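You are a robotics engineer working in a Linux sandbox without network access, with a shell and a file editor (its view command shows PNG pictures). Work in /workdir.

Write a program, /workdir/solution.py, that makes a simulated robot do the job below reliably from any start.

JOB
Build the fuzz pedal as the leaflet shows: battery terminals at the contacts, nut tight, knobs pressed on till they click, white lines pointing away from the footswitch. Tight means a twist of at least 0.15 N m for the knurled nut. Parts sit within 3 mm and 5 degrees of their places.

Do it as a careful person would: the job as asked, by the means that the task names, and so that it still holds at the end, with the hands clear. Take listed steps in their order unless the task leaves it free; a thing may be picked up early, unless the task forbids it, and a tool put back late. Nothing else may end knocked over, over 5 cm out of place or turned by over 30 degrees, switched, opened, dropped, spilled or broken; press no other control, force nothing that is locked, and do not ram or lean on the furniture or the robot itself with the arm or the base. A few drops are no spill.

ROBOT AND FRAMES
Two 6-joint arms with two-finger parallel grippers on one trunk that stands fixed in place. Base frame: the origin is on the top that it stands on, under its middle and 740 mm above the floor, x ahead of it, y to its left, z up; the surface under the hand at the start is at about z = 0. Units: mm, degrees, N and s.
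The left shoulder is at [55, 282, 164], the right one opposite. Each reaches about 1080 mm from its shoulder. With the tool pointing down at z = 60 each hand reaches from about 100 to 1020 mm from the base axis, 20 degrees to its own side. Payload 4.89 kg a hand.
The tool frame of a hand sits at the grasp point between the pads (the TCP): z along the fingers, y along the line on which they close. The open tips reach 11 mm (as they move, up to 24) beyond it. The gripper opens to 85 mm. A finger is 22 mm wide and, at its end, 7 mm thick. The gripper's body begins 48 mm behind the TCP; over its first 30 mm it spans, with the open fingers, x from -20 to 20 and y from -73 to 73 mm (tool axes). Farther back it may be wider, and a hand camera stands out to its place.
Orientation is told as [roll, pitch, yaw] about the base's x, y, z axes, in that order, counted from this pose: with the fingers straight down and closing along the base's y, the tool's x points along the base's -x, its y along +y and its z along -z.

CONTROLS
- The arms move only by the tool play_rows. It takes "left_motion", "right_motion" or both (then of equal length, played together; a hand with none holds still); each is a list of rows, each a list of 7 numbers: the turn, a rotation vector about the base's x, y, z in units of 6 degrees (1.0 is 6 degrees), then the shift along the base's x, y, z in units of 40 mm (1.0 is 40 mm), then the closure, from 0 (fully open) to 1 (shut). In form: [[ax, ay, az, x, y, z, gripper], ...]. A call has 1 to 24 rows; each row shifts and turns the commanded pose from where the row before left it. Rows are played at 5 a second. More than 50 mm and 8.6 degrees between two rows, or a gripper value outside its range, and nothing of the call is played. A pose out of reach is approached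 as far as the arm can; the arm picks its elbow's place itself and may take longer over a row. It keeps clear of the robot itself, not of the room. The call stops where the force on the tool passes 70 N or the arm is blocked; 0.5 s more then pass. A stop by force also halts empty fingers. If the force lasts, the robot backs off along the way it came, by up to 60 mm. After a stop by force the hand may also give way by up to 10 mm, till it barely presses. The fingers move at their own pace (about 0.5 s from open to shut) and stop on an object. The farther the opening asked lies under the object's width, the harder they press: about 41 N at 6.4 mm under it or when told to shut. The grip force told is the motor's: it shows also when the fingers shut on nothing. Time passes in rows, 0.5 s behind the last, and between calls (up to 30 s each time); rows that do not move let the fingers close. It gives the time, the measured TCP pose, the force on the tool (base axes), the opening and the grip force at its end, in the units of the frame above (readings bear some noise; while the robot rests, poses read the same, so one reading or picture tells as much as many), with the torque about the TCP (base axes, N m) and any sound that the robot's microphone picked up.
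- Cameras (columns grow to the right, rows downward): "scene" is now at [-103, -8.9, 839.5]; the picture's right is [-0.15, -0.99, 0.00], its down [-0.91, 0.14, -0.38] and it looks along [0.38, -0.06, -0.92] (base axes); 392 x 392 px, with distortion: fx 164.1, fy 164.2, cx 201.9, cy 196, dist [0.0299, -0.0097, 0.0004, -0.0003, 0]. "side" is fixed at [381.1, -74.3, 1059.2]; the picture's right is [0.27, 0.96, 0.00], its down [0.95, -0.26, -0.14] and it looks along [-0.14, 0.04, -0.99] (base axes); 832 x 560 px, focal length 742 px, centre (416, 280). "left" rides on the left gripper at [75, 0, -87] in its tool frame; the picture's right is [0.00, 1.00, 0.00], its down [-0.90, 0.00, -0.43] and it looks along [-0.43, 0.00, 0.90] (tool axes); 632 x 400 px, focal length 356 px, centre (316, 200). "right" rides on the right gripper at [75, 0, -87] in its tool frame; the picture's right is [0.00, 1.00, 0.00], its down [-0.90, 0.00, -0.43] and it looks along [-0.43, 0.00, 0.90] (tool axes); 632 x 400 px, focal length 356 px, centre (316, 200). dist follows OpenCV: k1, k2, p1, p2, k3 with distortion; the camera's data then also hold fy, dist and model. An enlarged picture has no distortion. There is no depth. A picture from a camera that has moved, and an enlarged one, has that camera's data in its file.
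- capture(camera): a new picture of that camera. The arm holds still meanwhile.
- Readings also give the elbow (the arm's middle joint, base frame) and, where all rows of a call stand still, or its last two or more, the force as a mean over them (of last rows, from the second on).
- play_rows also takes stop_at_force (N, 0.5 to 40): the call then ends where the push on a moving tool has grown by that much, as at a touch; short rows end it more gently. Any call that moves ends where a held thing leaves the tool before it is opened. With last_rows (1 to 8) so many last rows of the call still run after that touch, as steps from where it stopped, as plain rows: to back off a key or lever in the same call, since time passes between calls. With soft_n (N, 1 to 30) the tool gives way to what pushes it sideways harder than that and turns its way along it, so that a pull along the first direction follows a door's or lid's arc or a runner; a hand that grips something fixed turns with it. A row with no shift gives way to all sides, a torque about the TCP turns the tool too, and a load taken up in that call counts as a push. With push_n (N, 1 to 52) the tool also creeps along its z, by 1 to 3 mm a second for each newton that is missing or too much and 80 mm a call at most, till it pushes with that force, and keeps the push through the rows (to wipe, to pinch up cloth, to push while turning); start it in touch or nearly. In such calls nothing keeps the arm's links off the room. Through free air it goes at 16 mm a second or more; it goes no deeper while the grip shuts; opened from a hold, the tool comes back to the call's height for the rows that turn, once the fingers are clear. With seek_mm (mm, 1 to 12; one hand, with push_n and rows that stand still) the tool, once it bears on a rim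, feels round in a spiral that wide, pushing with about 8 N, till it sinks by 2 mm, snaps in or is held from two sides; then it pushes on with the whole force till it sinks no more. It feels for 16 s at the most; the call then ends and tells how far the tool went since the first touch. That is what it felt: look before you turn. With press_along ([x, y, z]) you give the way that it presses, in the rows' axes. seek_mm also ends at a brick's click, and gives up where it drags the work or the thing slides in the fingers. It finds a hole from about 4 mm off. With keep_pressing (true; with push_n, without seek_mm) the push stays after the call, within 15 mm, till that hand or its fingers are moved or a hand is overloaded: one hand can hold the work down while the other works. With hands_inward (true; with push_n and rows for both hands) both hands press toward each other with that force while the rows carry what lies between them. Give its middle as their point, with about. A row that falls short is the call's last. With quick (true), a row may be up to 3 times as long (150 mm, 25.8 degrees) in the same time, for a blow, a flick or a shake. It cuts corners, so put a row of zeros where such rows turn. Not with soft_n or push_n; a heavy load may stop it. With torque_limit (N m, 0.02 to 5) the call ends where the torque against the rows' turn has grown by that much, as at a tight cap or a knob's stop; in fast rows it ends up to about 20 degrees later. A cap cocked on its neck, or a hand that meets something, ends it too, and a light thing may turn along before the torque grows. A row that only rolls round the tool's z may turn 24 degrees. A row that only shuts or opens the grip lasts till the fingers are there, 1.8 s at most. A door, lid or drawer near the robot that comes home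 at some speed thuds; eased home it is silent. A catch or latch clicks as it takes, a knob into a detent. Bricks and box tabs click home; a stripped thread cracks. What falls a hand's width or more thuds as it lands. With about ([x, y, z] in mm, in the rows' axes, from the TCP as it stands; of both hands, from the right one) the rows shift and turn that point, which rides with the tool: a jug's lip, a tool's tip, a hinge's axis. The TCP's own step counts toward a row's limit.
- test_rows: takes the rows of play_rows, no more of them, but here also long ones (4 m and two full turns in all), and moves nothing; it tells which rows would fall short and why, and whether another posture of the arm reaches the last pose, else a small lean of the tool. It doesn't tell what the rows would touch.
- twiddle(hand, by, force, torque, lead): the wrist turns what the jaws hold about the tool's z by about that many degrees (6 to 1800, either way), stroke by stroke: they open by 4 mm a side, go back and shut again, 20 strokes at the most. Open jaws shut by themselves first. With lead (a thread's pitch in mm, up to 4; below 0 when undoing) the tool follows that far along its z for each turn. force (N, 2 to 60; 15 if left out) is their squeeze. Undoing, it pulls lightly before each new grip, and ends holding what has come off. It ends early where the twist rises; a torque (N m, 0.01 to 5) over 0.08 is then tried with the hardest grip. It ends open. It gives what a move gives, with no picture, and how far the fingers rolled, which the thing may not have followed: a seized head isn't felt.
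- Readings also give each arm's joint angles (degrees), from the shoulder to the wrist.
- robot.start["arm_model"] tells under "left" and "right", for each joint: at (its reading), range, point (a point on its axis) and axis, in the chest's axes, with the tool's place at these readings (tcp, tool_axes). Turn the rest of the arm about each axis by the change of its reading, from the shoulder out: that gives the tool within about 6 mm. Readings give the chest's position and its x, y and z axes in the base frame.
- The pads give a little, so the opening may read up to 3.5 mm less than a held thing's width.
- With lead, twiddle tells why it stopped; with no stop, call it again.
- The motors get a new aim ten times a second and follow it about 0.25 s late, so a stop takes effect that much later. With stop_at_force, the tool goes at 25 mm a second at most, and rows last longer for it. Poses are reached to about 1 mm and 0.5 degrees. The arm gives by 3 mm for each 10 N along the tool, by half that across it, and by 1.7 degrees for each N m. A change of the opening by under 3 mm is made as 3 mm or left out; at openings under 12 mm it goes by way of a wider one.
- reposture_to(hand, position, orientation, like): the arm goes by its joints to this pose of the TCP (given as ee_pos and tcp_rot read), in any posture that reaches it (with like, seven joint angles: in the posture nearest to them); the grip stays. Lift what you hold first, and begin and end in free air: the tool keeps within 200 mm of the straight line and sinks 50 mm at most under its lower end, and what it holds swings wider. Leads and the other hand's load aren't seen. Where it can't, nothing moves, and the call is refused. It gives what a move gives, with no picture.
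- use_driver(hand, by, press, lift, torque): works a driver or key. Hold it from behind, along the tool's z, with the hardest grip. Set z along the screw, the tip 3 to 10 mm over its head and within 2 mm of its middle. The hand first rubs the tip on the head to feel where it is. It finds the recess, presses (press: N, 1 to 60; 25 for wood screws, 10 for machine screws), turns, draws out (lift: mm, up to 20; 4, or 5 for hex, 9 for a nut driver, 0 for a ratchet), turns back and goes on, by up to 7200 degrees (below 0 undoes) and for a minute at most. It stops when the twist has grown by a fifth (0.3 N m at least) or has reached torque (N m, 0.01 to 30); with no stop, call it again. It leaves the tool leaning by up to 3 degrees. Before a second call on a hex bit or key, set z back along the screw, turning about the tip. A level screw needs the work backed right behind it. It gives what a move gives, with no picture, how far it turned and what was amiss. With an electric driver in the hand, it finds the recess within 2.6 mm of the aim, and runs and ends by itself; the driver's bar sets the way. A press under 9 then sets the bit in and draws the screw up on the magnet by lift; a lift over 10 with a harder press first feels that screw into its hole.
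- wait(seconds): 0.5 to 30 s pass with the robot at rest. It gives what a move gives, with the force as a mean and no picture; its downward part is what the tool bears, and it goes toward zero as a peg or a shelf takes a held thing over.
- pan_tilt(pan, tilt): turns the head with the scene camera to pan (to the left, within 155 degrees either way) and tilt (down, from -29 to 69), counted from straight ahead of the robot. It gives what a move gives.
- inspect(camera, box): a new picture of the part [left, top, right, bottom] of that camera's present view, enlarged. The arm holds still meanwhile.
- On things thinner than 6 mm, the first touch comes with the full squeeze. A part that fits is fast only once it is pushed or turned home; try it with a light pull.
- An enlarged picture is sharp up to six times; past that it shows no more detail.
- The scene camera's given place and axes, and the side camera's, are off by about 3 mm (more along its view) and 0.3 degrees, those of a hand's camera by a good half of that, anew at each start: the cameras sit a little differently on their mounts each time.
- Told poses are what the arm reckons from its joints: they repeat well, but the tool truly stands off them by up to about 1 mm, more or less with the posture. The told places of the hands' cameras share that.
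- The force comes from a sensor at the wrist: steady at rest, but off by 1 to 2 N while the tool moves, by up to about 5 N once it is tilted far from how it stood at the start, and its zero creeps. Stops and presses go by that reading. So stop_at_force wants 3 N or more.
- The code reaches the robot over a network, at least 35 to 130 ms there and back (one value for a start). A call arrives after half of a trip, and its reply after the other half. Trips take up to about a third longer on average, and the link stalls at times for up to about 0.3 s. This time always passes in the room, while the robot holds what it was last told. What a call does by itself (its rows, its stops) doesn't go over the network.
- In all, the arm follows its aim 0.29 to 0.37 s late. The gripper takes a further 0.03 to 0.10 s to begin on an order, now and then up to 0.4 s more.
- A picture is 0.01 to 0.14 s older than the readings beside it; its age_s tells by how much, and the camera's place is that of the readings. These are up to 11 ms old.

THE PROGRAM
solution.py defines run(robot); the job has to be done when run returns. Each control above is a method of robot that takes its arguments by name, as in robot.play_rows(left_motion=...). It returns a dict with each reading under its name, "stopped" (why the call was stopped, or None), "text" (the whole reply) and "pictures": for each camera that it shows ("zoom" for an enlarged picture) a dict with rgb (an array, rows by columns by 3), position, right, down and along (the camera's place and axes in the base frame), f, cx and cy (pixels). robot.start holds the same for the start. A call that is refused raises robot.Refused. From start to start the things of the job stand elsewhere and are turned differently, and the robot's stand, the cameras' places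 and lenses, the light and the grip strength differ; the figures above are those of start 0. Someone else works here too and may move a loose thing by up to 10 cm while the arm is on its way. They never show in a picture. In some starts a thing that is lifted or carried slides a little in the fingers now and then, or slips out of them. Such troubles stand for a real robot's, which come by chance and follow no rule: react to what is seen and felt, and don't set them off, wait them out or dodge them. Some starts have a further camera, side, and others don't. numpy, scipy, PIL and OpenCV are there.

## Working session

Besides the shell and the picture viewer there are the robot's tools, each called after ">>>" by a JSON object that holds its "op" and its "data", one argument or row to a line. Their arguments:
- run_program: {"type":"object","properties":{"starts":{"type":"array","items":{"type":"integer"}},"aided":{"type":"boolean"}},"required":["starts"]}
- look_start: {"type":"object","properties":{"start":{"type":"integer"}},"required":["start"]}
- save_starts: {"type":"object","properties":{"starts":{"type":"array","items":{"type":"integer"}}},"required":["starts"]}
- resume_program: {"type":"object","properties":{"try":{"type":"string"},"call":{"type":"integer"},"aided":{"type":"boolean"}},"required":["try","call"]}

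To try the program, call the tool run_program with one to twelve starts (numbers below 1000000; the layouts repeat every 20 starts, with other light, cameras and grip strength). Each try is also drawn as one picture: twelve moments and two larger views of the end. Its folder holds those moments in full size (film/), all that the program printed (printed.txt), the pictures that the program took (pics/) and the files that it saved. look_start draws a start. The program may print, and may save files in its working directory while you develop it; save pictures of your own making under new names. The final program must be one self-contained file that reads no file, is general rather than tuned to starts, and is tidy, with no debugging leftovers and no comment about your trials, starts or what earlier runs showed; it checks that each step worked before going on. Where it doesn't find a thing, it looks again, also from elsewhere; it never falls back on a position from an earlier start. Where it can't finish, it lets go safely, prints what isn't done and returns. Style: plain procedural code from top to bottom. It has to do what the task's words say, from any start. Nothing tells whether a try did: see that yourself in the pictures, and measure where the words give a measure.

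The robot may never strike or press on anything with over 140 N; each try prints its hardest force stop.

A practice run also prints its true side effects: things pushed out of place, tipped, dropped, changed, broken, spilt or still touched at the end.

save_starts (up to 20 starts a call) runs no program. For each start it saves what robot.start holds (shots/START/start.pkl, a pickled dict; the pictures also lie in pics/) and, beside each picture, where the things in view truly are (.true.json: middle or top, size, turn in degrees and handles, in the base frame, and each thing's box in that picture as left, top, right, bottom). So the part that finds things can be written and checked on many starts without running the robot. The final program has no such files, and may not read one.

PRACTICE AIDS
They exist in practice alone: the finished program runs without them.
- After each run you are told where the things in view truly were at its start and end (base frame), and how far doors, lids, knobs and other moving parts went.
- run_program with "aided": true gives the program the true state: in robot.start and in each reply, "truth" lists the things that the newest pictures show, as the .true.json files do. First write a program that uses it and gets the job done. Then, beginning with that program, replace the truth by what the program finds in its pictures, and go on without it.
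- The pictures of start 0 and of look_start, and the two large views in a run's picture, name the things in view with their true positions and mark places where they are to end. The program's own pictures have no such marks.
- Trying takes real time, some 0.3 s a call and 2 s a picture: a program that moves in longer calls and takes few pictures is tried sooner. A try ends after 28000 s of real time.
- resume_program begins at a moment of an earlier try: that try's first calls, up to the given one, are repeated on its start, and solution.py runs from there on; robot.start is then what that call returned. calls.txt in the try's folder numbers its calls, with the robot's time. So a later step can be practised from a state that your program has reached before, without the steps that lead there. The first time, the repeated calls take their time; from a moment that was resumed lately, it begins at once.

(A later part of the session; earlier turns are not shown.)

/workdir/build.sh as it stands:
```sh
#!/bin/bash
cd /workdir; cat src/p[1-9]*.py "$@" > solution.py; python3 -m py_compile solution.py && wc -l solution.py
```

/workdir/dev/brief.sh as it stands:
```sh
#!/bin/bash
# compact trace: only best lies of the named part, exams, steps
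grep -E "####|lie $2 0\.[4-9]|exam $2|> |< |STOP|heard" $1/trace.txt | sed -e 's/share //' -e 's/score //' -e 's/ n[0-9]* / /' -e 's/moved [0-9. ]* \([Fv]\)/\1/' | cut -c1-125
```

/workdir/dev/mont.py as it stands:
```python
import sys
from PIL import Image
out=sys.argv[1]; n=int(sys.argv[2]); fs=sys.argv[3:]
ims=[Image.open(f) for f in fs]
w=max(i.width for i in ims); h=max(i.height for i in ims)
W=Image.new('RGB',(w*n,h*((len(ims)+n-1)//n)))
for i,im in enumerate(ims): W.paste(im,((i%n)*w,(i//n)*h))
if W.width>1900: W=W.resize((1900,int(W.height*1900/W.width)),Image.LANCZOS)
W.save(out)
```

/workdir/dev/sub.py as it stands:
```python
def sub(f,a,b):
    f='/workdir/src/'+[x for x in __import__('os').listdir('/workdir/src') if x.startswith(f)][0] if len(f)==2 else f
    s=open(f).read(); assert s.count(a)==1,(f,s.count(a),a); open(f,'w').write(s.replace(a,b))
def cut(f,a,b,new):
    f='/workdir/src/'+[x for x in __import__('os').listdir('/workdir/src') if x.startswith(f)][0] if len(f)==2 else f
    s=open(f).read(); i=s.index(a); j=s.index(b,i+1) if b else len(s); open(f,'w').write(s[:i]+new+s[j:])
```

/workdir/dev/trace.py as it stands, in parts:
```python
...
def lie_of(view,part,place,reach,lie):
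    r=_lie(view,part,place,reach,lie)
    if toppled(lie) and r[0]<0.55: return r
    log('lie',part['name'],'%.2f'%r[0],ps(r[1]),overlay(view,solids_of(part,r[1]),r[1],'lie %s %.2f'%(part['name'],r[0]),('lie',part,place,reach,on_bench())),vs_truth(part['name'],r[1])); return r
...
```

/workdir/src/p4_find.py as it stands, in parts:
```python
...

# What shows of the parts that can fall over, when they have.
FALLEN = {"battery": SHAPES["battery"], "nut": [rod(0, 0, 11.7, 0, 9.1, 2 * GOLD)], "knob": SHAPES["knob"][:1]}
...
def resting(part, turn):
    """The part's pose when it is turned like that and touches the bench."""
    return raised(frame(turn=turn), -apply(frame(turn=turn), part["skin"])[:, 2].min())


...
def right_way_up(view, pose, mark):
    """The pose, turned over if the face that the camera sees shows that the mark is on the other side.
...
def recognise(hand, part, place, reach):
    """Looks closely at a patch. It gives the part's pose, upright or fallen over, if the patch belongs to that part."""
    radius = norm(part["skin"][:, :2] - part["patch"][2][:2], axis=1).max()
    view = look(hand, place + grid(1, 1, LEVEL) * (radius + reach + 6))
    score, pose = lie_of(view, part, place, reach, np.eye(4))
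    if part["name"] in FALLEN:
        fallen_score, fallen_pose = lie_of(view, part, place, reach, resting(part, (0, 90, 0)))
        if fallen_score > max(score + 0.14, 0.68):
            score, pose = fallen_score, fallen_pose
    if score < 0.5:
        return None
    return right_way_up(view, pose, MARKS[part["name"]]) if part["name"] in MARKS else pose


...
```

```bash
cd /workdir && for s in 41 45; do echo == $s; dev/brief.sh runs/034_start$s knob | sed -n '/#### topple knob/,$p' | grep -vE "> (pick_up|put_down|put_aside|survey)" | cut -c1-118 | head -70; done
```

```text
== 41
158 #### topple knob 1
162  exam knob 0.95 0.90 (417.0 -223.2 -0.0|57.9 t0.0)  v077 err [ 0.  -0.2  0.2] -0.1 tt0
166  exam knob 0.90 0.90 (416.5 -224.0 -0.0|57.4 t0.0)  v078 err [-0.5 -1.   0.2] -0.6 tt0
168  exam knob 0.97 0.81 (416.6 -223.4 -0.0|57.9 t0.0)  v079 err [-0.4 -0.4  0.2] -0.1 tt0
172  . r 12 stop=4 (222.4 80.7 27.9|57.8 t44.9) F [1.1, 3.6, 0.8] Tz 0.16 w 16.8 19.6 STOP stopped in row 11 (right ha
174 #### recover
182  lie knob 0.40 (304.0 66.6 0.0|-87.4 t0.0) v086 err [89.  -2.4 -0.7] -53.4 tt90
187  lie knob 0.92 (234.7 -168.6 -0.0|164.2 t0.0) v089 err [0.7 1.4 0.2] 0.2 tt0
187  lie knob 0.82 (234.9 -176.6 8.4|92.0 t90.0) v090 err [0.6 1.7 0.4] -72.0 tt0
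189  lie knob 0.52 (217.2 69.1 0.0|-2.1 t0.0) v092 err [ 2.2  0.1 -0.7] 31.9 tt90
189  lie knob 0.85 (209.2 72.6 8.4|-32.2 t90.0) v093 err [ 1.1 -0.8 -0.6] 1.8 tt90
194  lie knob 0.42 (299.0 25.8 -0.0|-93.6 t0.0) v096 err [ 84.  -43.2  -0.8] -59.6 tt90
201  lie knob 0.88 (195.5 -313.6 -0.0|-153.9 t0.0) v099 err [-0.5  1.4  0.2] 0.1 tt0
201  lie knob 0.72 (191.2 -321.4 8.4|55.1 t90.0) v100 err [-0.1  0.4  0.4] -150.9 tt0
207 exam knob 0.95 0.86 (234.1 -169.2 -0.0|163.8 t0.0)  v102 err [0.1 0.8 0.2] -0.2 tt0
207 #### topple knob 2
212  exam knob 0.97 0.90 (233.7 -169.8 -0.0|163.7 t0.0)  v103 err [-0.3  0.2  0.2] -0.3 tt0
216  exam knob 0.94 0.92 (235.3 -169.8 -0.0|163.7 t0.0)  v104 err [1.3 0.2 0.2] -0.3 tt0
218  exam knob 0.97 0.80 (235.1 -170.1 -0.0|163.8 t0.0)  v105 err [ 1.1 -0.1  0.2] -0.2 tt0
222  . r 12 stop=4 (367.7 96.3 28.2|163.5 t44.9) F [0.6, 1.0, 0.3] Tz -0.11 w 16.8 19.5 STOP stopped in row 11 (right 
233  lie knob 0.50 (380.8 93.6 0.0|69.5 t0.0) v112 err [ 0.8  0.6 -0.7] -3.5 tt90
233  lie knob 0.74 (388.6 90.9 8.4|163.9 t90.0) v113 err [ 0.7  0.2 -0.6] 90.9 tt90
234  lie knob 0.42 (294.2 67.1 0.0|82.9 t0.0) v114 err [79.2 -1.9 -0.7] 116.9 tt90
239  lie knob 0.56 (218.6 73.1 0.0|45.4 t0.0) v117 err [ 3.6  4.1 -0.7] 79.4 tt90
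239  lie knob 0.85 (222.5 63.9 8.4|147.2 t90.0) v118 err [ 0.5 -0.6 -0.6] -178.8 tt90
243  lie knob 0.42 (298.3 25.6 -0.0|-93.6 t0.0) v120 err [ 83.3 -43.4  -0.8] -59.6 tt90
247  lie knob 0.88 (195.3 -313.2 -0.0|-154.5 t0.0) v122 err [-0.7  1.8  0.2] -0.5 tt0
247  lie knob 0.69 (203.1 -308.7 8.4|-140.9 t90.0) v123 err [0.7 1.1 0.4] 13.1 tt0
257  exam knob 0.92 0.76 (387.9 90.8 8.4|163.9 t90.0)  v126 err [-0.1  0.1 -0.6] 90.9 tt90
261  exam knob 1.00 0.88 (387.7 90.9 8.4|164.9 t90.0)  v127 err [-0.3  0.1 -0.6] 91.9 tt90
263  exam knob 1.00 0.84 (387.6 91.0 8.4|165.6 t90.0)  v128 err [-0.3  0.1 -0.6] 91.6 tt90
267  . r 12 stop=4 (373.1 34.1 26.7|-17.1 t45.0) F [0.9, 1.0, 1.0] Tz -0.13 w 16.8 20.3 STOP stopped in row 12 (right 
269 #### recover
277  lie knob 0.50 (381.8 32.7 -0.0|15.5 t0.0) v135 err [-0.2  0.7  0.2] 25.5 tt180
277  lie knob 0.85 (377.8 40.0 8.4|-61.2 t90.0) v136 err [-0.2  0.8  0.4] -51.2 tt180
278  lie knob 0.40 (293.8 67.3 0.0|89.0 t0.0) v137 err [78.8 -1.7 -0.7] 123.0 tt90
284  lie knob 0.51 (216.2 69.0 0.0|-4.1 t0.0) v141 err [ 1.2 -0.  -0.7] 29.9 tt90
284  lie knob 0.85 (208.6 73.0 8.4|-32.3 t90.0) v142 err [ 0.6 -0.4 -0.6] 1.7 tt90
289  lie knob 0.42 (299.6 25.4 -0.0|-96.0 t0.0) v145 err [-82.4  -6.6   0.2] -86.0 tt180
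293  lie knob 0.88 (195.2 -312.8 -0.0|-155.3 t0.0) v147 err [-0.8  2.2  0.2] -1.3 tt0
293  lie knob 0.74 (187.2 -311.1 8.4|-5.3 t90.0) v148 err [-0.6  3.2  0.4] 148.7 tt0
299 > shift_part knob 0 t=268
303   exam knob 0.78 0.86 (377.4 39.4 8.4|-59.4 t90.0)  v151 err [-0.4  0.3  0.4] -49.4 tt180
307   exam knob 0.74 0.81 (378.1 39.0 8.4|-62.2 t90.0)  v152 err [-0.  -0.3  0.4] -52.2 tt180
309   exam knob 0.73 0.60 (376.9 36.4 8.4|-55.1 t90.0)  v153 err [-0.4 -2.4  0.4] -44.1 tt180
313   . r 12 stop=4 (383.8 102.5 27.7|115.8 t45.1) F [1.9, 1.9, 1.1] Tz -0.23 w 16.8 19.6 STOP stopped in row 10 (righ
323  lie knob 0.51 (388.6 94.8 0.0|91.6 t0.0) v160 err [-0.4 -0.2 -0.7] 62.6 tt90
323  lie knob 0.82 (384.8 102.3 8.4|-61.5 t90.0) v161 err [-0.2  0.1 -0.6] -90.5 tt90
324  lie knob 0.40 (302.3 67.4 0.0|-86.3 t0.0) v162 err [87.3 -1.6 -0.7] -52.3 tt90
329  lie knob 0.50 (215.8 67.9 -0.0|-34.3 t0.0) v165 err [ 0.8 -1.1 -0.8] -0.3 tt90
329  lie knob 0.86 (209.0 72.5 8.4|-32.1 t90.0) v166 err [ 1.  -0.9 -0.6] 1.9 tt90
338  lie knob 0.88 (195.6 -313.0 -0.0|-154.9 t0.0) v171 err [-0.4  2.   0.2] -0.9 tt0
338  lie knob 0.70 (199.6 -306.8 8.4|-117.0 t90.0) v172 err [-0.1  0.9  0.4] 37.0 tt0
344 > shift_part knob 0 t=310
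348   exam knob 0.95 0.78 (393.1 87.9 8.4|-61.4 t90.0)  v175 err [ 0.1  0.1 -0.6] -90.4 tt90
352   exam knob 0.91 0.86 (392.9 88.1 8.4|-61.1 t90.0)  v176 err [-0.1  0.4 -0.6] -90.1 tt90
354   exam knob 0.98 0.71 (393.1 88.6 8.4|-61.6 t90.0)  v177 err [ 0.1  0.9 -0.6] -92.6 tt88
358   . r 12 stop=4 (396.4 18.6 27.9|-61.5 t44.7) F [-0.9, 0.3, 2.5] Tz -0.08 w 16.5 19.8 STOP stopped in row 11 (righ
368  lie knob 0.50 (392.7 26.3 -0.0|36.7 t0.0) v184 err [0.7 0.3 0.2] 55.7 tt180
368  lie knob 0.83 (397.5 19.9 8.4|126.7 t90.0) v185 err [0.5 0.5 0.4] 145.7 tt180
369  lie knob 0.41 (293.8 67.0 0.0|85.0 t0.0) v186 err [78.8 -2.  -0.7] 119.0 tt90
378  lie knob 0.58 (215.3 70.0 0.0|147.3 t0.0) v191 err [ 0.3  1.  -0.7] -178.7 tt90
378  lie knob 0.89 (210.3 63.6 8.4|57.3 t90.0) v192 err [-0.2  1.6 -0.6] 91.3 tt90
379  lie knob 0.41 (294.8 26.7 0.0|91.6 t0.0) v193 err [ 79.8 -42.3  -0.7] 125.6 tt90
383  lie knob 0.89 (195.9 -313.2 -0.0|-153.8 t0.0) v195 err [-0.1  1.8  0.2] 0.2 tt0
383  lie knob 0.77 (192.3 -320.5 8.4|55.7 t90.0) v196 err [0.9 1.4 0.4] -150.3 tt0
389 > shift_part knob 0 t=350
393   exam knob 0.77 0.88 (386.8 32.3 8.4|128.8 t90.0)  v199 err [-0.1 -0.1  0.4] 147.8 tt180
397   exam knob 0.72 0.75 (387.6 31.9 8.4|124.8 t90.0)  v200 err [ 0.3 -0.9  0.4] 143.8 tt180
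399   exam knob 0.68 0.38 (387.5 31.8 8.4|124.0 t90.0)  v201 err [ 0.1 -0.   0.4] 143.0 tt180
== 45
130 #### topple knob 1
134  exam knob 0.96 0.89 (153.9 -111.5 -0.0|52.2 t0.0)  v068 err [0.9 0.5 0.2] 0.2 tt0
138  exam knob 0.90 0.88 (153.7 -111.9 -0.0|51.9 t0.0)  v069 err [0.7 0.1 0.2] -0.1 tt0
140  exam knob 0.97 0.85 (154.6 -112.1 -0.0|51.5 t0.0)  v070 err [ 0.6 -0.1  0.2] -0.5 tt0
144  . l 12 stop=4 (403.3 19.1 26.8|54.9 t45.1) F [1.5, 0.0, 0.2] Tz -0.09 w 16.8 34.8 STOP stopped in row 11 (left ha
146 #### recover
152  lie knob 0.62 (395.5 8.3 -0.0|-11.9 t0.0) v074 err [-0.5  0.3 -0.8] -155.9 tt90
152  lie knob 0.76 (389.3 12.8 8.4|-30.9 t90.0) v075 err [ 0.3  0.6 -0.6] -174.9 tt90
161  lie knob 0.92 (208.2 -307.5 -0.0|178.8 t0.0) v080 err [1.2 3.5 0.2] 0.8 tt0
161  lie knob 0.82 (209.0 -299.1 8.4|-97.3 t90.0) v081 err [1.  3.7 0.4] 84.7 tt0
162  lie knob 0.91 (309.8 -319.8 -0.0|-179.3 t0.0) v082 err [0.8 4.2 0.2] 0.7 tt0
162  lie knob 0.83 (310.9 -327.6 8.4|95.8 t90.0) v083 err [1.  4.6 0.4] -84.2 tt0
174 exam knob 0.51 0.50 (388.5 12.5 -0.0|144.1 t0.0)  v087 err [-7.5  4.5 -0.8] 0.1 tt90
174 #### topple knob 2
186  exam knob 0.43 0.69 (396.4 8.3 0.0|-30.2 t0.0)  v088 err [ 0.4  0.3 -0.7] -174.2 tt90
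186 < pick_up = False
194  exam knob 0.62 0.63 (395.9 8.0 0.0|-4.1 t0.0)  v089 err [-0.1 -0.  -0.7] -148.1 tt90
194 < pick_up = False
198  exam knob 0.63 0.55 (396.1 8.2 0.0|138.7 t0.0)  v090 err [ 0.1  0.2 -0.7] -5.3 tt90
198 < pick_up = False
206  exam knob 0.51 0.47 (399.6 9.4 0.0|144.3 t0.0)  v091 err [ 3.6  1.4 -0.7] 0.3 tt90
210  exam knob 0.52 0.48 (395.0 9.0 0.0|144.4 t0.0)  v092 err [-1.   1.  -0.7] 0.4 tt90
211 < pick_up = False
215  exam knob 0.43 0.48 (399.8 9.3 0.0|145.0 t0.0)  FAIL v093 err [ 3.8  1.3 -0.7] 1.0 tt90
215 < pick_up = False
222  lie knob 0.63 (398.2 8.0 0.0|153.3 t0.0) v099 err [ 2.2 -0.  -0.7] 9.3 tt90
222  lie knob 0.86 (392.5 1.8 8.4|53.5 t90.0) v100 err [ 1.4  0.4 -0.6] -90.5 tt90
223  lie knob 0.88 (310.1 -323.7 -0.0|-179.9 t0.0) v101 err [1.1 0.3 0.2] 0.1 tt0
223  lie knob 0.80 (316.6 -318.8 8.4|-136.0 t90.0) v102 err [ 1.6 -0.5  0.4] 44.0 tt0
227  lie knob 0.87 (208.1 -310.9 -0.0|178.5 t0.0) v104 err [1.1 0.1 0.2] 0.5 tt0
227  lie knob 0.73 (202.4 -317.0 8.4|45.9 t90.0) v105 err [ 1.2 -0.1  0.4] -132.1 tt0
247  exam knob 0.97 0.89 (392.2 1.4 8.4|53.6 t90.0)  v111 err [ 1.1  0.1 -0.6] -90.4 tt90
251  exam knob 0.90 0.89 (391.9 1.3 8.4|53.6 t90.0)  v112 err [ 0.8 -0.  -0.6] -90.4 tt90
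253  exam knob 0.98 0.85 (393.3 0.7 8.4|55.1 t90.0)  v113 err [ 1.   0.5 -0.6] -91.9 tt90
257  . l 12 stop=4 (400.4 104.3 26.5|52.5 t44.9) F [1.3, 0.3, 0.6] Tz -0.05 w 16.8 35.1 STOP stopped in row 12 (left h
259 #### recover
265  lie knob 0.59 (390.5 98.2 0.0|52.3 t0.0) v117 err [-3.5  4.2  0.3] -177.7 tt180
265  lie knob 0.81 (401.9 89.3 8.4|144.2 t90.0) v118 err [1.2 0.1 0.4] -85.8 tt180
276  lie knob 0.92 (207.4 -308.1 -0.0|178.7 t0.0) v125 err [0.4 2.9 0.2] 0.7 tt0
276  lie knob 0.83 (206.1 -315.8 8.4|81.6 t90.0) v126 err [0.3 3.4 0.4] -96.4 tt0
277  lie knob 0.90 (309.1 -320.6 -0.0|179.5 t0.0) v127 err [0.1 3.4 0.2] -0.5 tt0
277  lie knob 0.84 (308.4 -312.0 8.4|-83.9 t90.0) v128 err [0.3 3.8 0.4] 96.1 tt0
286 > shift_part knob 0 t=264
290   exam knob 0.85 0.84 (400.9 87.8 8.4|141.0 t90.0)  v132 err [ 0.5 -1.   0.4] -89.0 tt180
294   exam knob 0.76 0.82 (400.3 87.7 8.4|141.9 t90.0)  v133 err [-0.2 -1.2  0.4] -88.1 tt180
296   exam knob 0.90 0.74 (400.5 87.8 8.4|144.6 t90.0)  v134 err [-0.2 -0.4  0.4] -85.4 tt180
300   . l 12 stop=4 (393.6 -12.9 26.1|-83.1 t45.0) F [-0.5, -1.8, 1.5] Tz -0.03 w 16.8 35.5 STOP stopped in row 11 (le
310  lie knob 0.64 (396.5 -0.8 -0.0|9.7 t0.0) v141 err [ 2.5  1.2 -0.8] 179.7 tt90
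310  lie knob 0.81 (395.6 -9.3 8.4|99.5 t90.0) v142 err [ 0.2  0.9 -0.6] -90.5 tt90
312  lie knob 0.89 (310.5 -323.0 -0.0|-179.4 t0.0) v144 err [1.5 1.  0.2] 0.6 tt0
312  lie knob 0.80 (317.0 -318.3 8.4|-137.0 t90.0) v145 err [1.9 0.1 0.4] 43.0 tt0
317  lie knob 0.88 (207.5 -310.0 -0.0|178.4 t0.0) v148 err [0.5 1.  0.2] 0.4 tt0
317  lie knob 0.79 (201.7 -315.7 8.4|39.7 t90.0) v149 err [1.1 0.6 0.4] -138.3 tt0
331 > shift_part knob 0 t=302
335   exam knob 0.87 0.82 (394.4 -10.9 8.4|100.3 t90.0)  v156 err [-1.1 -0.7 -0.6] -89.7 tt90
339   exam knob 0.95 0.81 (394.4 -10.5 8.4|100.2 t90.0)  v157 err [-1.1 -0.4 -0.6] -89.8 tt90
341   exam knob 0.84 0.74 (393.6 -11.7 8.4|97.8 t90.0)  v158 err [-0.5 -1.5 -0.6] -93.2 tt88
345   . l 12 stop=4 (392.4 77.7 26.8|-78.8 t45.1) F [-1.0, -2.0, 1.8] Tz -0.08 w 16.8 34.9 STOP stopped in row 12 (lef
353  lie knob 0.89 (391.8 90.8 -0.0|-156.1 t0.0) v162 err [-0.2  0.8  0.2] -0.1 tt0
353  lie knob 0.77 (396.6 97.3 8.4|-131.5 t90.0) v163 err [-0.9  1.1  0.4] 24.5 tt0
363  lie knob 0.92 (207.6 -307.9 -0.0|178.7 t0.0) v169 err [0.6 3.1 0.2] 0.7 tt0
363  lie knob 0.83 (208.6 -299.4 8.4|-97.9 t90.0) v170 err [0.5 3.4 0.4] 84.1 tt0
364  lie knob 0.56 (254.1 114.2 0.0|-77.3 t0.0) v171 err [-137.9   24.2    0.3] 78.7 tt0
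376 exam knob 0.88 0.89 (392.2 89.5 -0.0|-156.3 t0.0)  v175 err [ 0.2 -0.5  0.2] -0.3 tt0
```

```bash
cd /workdir && for n in chassis battery board shell nut knob; do echo -n "$n: "; grep -h "lie $n" runs/0{28,29,30,31,32,33,34}*/trace.txt | grep -v "t90.0)" | awk '{for(i=1;i<=NF;i++) if($i=="lie") s=$(i+2); match($0,/err \[.*\]/); e=substr($0,RSTART+5,RLENGTH-6); split(e,a," "); d=sqrt(a[1]^2+a[2]^2); if (RSTART>0 && d<8 && $NF!="tt90" && $NF!="tt180") print s}' | sort -n | head -12 | tr '\n' ' '; echo; done; python3 dev/mont.py /tmp/m1.png 3 runs/034_start45/v171.jpg runs/034_start41/v185.jpg runs/034_start41/v176.jpg runs/034_start41/v161.jpg runs/034_start45/v075.jpg runs/034_start41/v166.jpg
```

```text
chassis: 0.77 0.79 0.80 0.80 0.81 0.81 0.82 0.83 0.83 0.83 0.83 0.84 
battery: 0.63 0.64 0.65 0.66 0.67 0.67 0.68 0.68 0.68 0.69 0.70 0.71 
board: 0.45 0.52 0.52 0.59 0.60 0.60 0.61 0.61 0.61 0.62 0.63 0.64 
shell: 0.72 0.86 0.86 0.87 0.87 0.89 0.92 0.92 0.92 0.92 0.92 0.92 
nut: 0.92 0.92 0.92 0.92 0.92 0.93 0.93 0.93 0.93 0.93 0.93 0.93 
knob: 0.65 0.73 0.75 0.77 0.77 0.78 0.78 0.79 0.79 0.79 0.79 0.79 grep: runs/029*/trace.txt: No such file or directory
grep: runs/030*/trace.txt: No such file or directory
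grep: runs/029*/trace.txt: No such file or directory
grep: runs/030*/trace.txt: No such file or directory
grep: runs/029*/trace.txt: No such file or directory
grep: runs/030*/trace.txt: No such file or directory
grep: runs/029*/trace.txt: No such file or directory
grep: runs/030*/trace.txt: No such file or directory
grep: runs/029*/trace.txt: No such file or directory
grep: runs/030*/trace.txt: No such file or directory
grep: runs/029*/trace.txt: No such file or directory
grep: runs/030*/trace.txt: No such file or directory
```

View /tmp/m1.png

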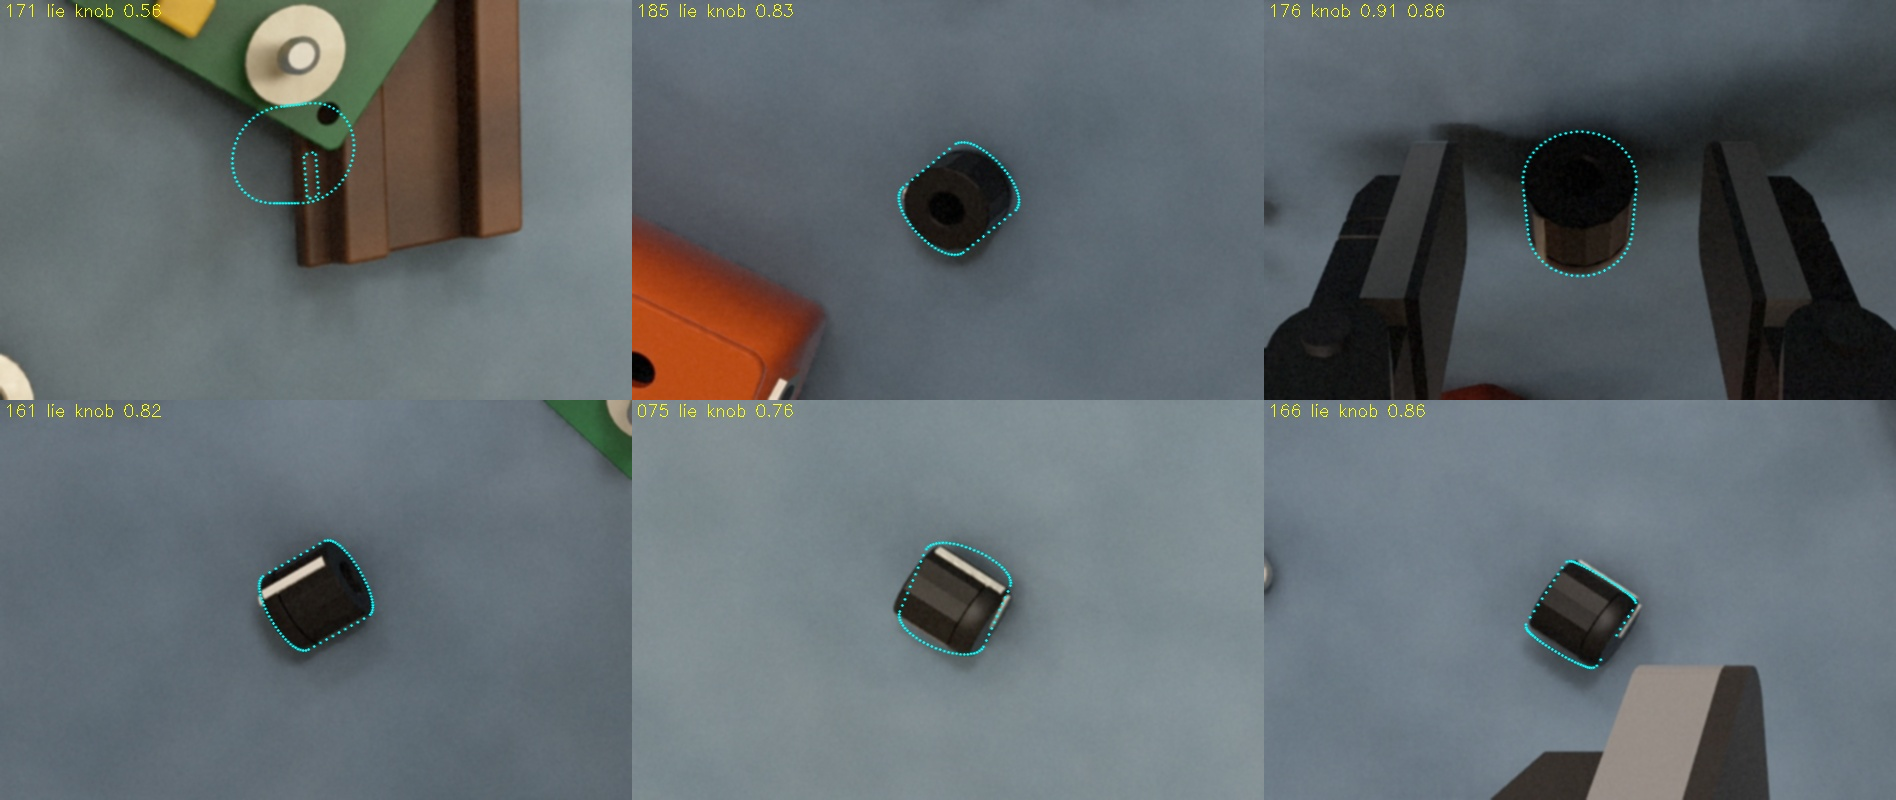

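```bash
cd /workdir && grep -E "lie knob 0\.(6[5-9]|7[0-7])" runs/0{28,31,32,33,34}*/trace.txt | grep -v "t90.0)" | cut -c1-140; grep -E "lie board 0\.[45]" runs/0{28,31,32,33,34}*/trace.txt | cut -c1-150
```

```text
runs/032_start40/trace.txt:310  lie knob 0.77 (210.1 -211.3 16.7|-1.5 t180.0) v208 err [ 0.1 -1.3  0.4] -68.5 tt0
runs/032_start40/trace.txt:684  lie knob 0.74 (355.1 -136.3 16.7|-91.9 t180.0) v468 err [ 2.1 -2.3 -0.6] 3.1 tt90
runs/032_start40/trace.txt:694  lie knob 0.75 (209.7 -211.5 16.7|4.6 t180.0) v479 err [-0.3 -1.5  0.4] -62.4 tt0
runs/032_start40/trace.txt:776  lie knob 0.67 (354.7 -135.8 16.7|112.2 t180.0) v506 err [ 1.7 -1.8 -0.5] -152.8 tt90
runs/032_start40/trace.txt:817  lie knob 0.74 (354.3 -135.7 16.7|58.3 t180.0) v533 err [ 1.3 -1.7 -0.5] 153.3 tt90
runs/032_start43/trace.txt:67  lie knob 0.77 (518.4 -225.0 16.7|58.4 t180.0) v031 err [-0.6 -1.   0.4] -84.6 tt0
runs/032_start43/trace.txt:183  lie knob 0.73 (216.8 -12.5 16.7|-100.4 t180.0) v098 err [ 1.8  1.5 -0.5] 96.6 tt90
runs/032_start43/trace.txt:229  lie knob 0.66 (218.2 -12.5 0.0|-8.0 t0.0) v117 err [ 3.2  1.5 -0.7] -171.0 tt90
runs/032_start43/trace.txt:272  lie knob 0.72 (215.9 -13.6 16.7|-97.5 t180.0) v146 err [ 0.9  0.4 -0.5] 99.5 tt90
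runs/032_start43/trace.txt:342  lie knob 0.70 (216.5 -12.9 16.7|-121.7 t180.0) v173 err [ 1.5  1.1 -0.5] 75.3 tt90
runs/032_start43/trace.txt:381  lie knob 0.76 (387.9 88.6 16.7|59.8 t180.0) v194 err [ 0.9 -0.4 -0.5] 11.8 tt90
runs/032_start43/trace.txt:389  lie knob 0.67 (217.5 -12.7 0.0|-8.1 t0.0) v206 err [ 2.5  1.3 -0.7] -171.1 tt90
runs/032_start43/trace.txt:436  lie knob 0.74 (217.1 -13.0 16.7|58.9 t180.0) v236 err [ 2.1  1.  -0.5] -104.1 tt90
runs/033_start45/trace.txt:23  lie knob 0.73 (155.7 -108.7 16.7|-63.7 t180.0) v015 err [2.7 3.3 0.4] -115.7 tt0
runs/033_start50/trace.txt:28  lie knob 0.65 (381.8 -352.3 16.7|57.0 t180.0) v024 err [-0.2  3.7  0.4] 97.0 tt0
runs/031_start52/trace.txt:22  lie board 0.52 (307.4 -167.2 7.2|97.9 t23.0) v008 err [-0.7 -3.7 -5.4] 0.9 tt34
runs/031_start52/trace.txt:82   lie board 0.45 (309.8 -167.7 12.1|95.2 t28.8) v030 err [ 3.  -2.6 -1.2] -1.8 tt34
runs/031_start52/trace.txt:87   lie board 0.52 (308.2 -165.5 13.6|97.4 t26.7) v033 err [ 0.3 -1.   0.7] 0.4 tt34
runs/033_start50/trace.txt:14  lie board 0.59 (293.8 144.6 1.5|-165.7 t1.1) v002 err [0.5 1.6 1.1] 0.3 tt0
```

```bash
cd /workdir && cat > /tmp/e1.py <<'EOF'
exec(open('/workdir/dev/sub.py').read())
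cut('p4','''    if part["name"] in FALLEN:
        fallen_score''','''    return right_way_up(view''','''    if part["name"] in FALLEN and score < SURE:
        fallen_score, fallen_pose = lie_of(view, part, place, reach, resting(part, (0, 90, 0)))
        if fallen_score > SURE:
            score, pose = fallen_score, fallen_pose
    if score < ENOUGH.get(part["name"], SURE):
        return None
''')
sub('p4','''# What shows of the parts that can fall over''','''# The score of an outline that leaves no doubt, and lower ones that do for the parts that nothing else looks like.
SURE = 0.71
ENOUGH = {"chassis": 0.5, "battery": 0.5, "board": 0.4, "shell": 0.5}

# What shows of the parts that can fall over''')
EOF
python3 /tmp/e1.py; cp -r src src_v4; ./build.sh dev/trace.py
```

```text
1523 solution.py
```

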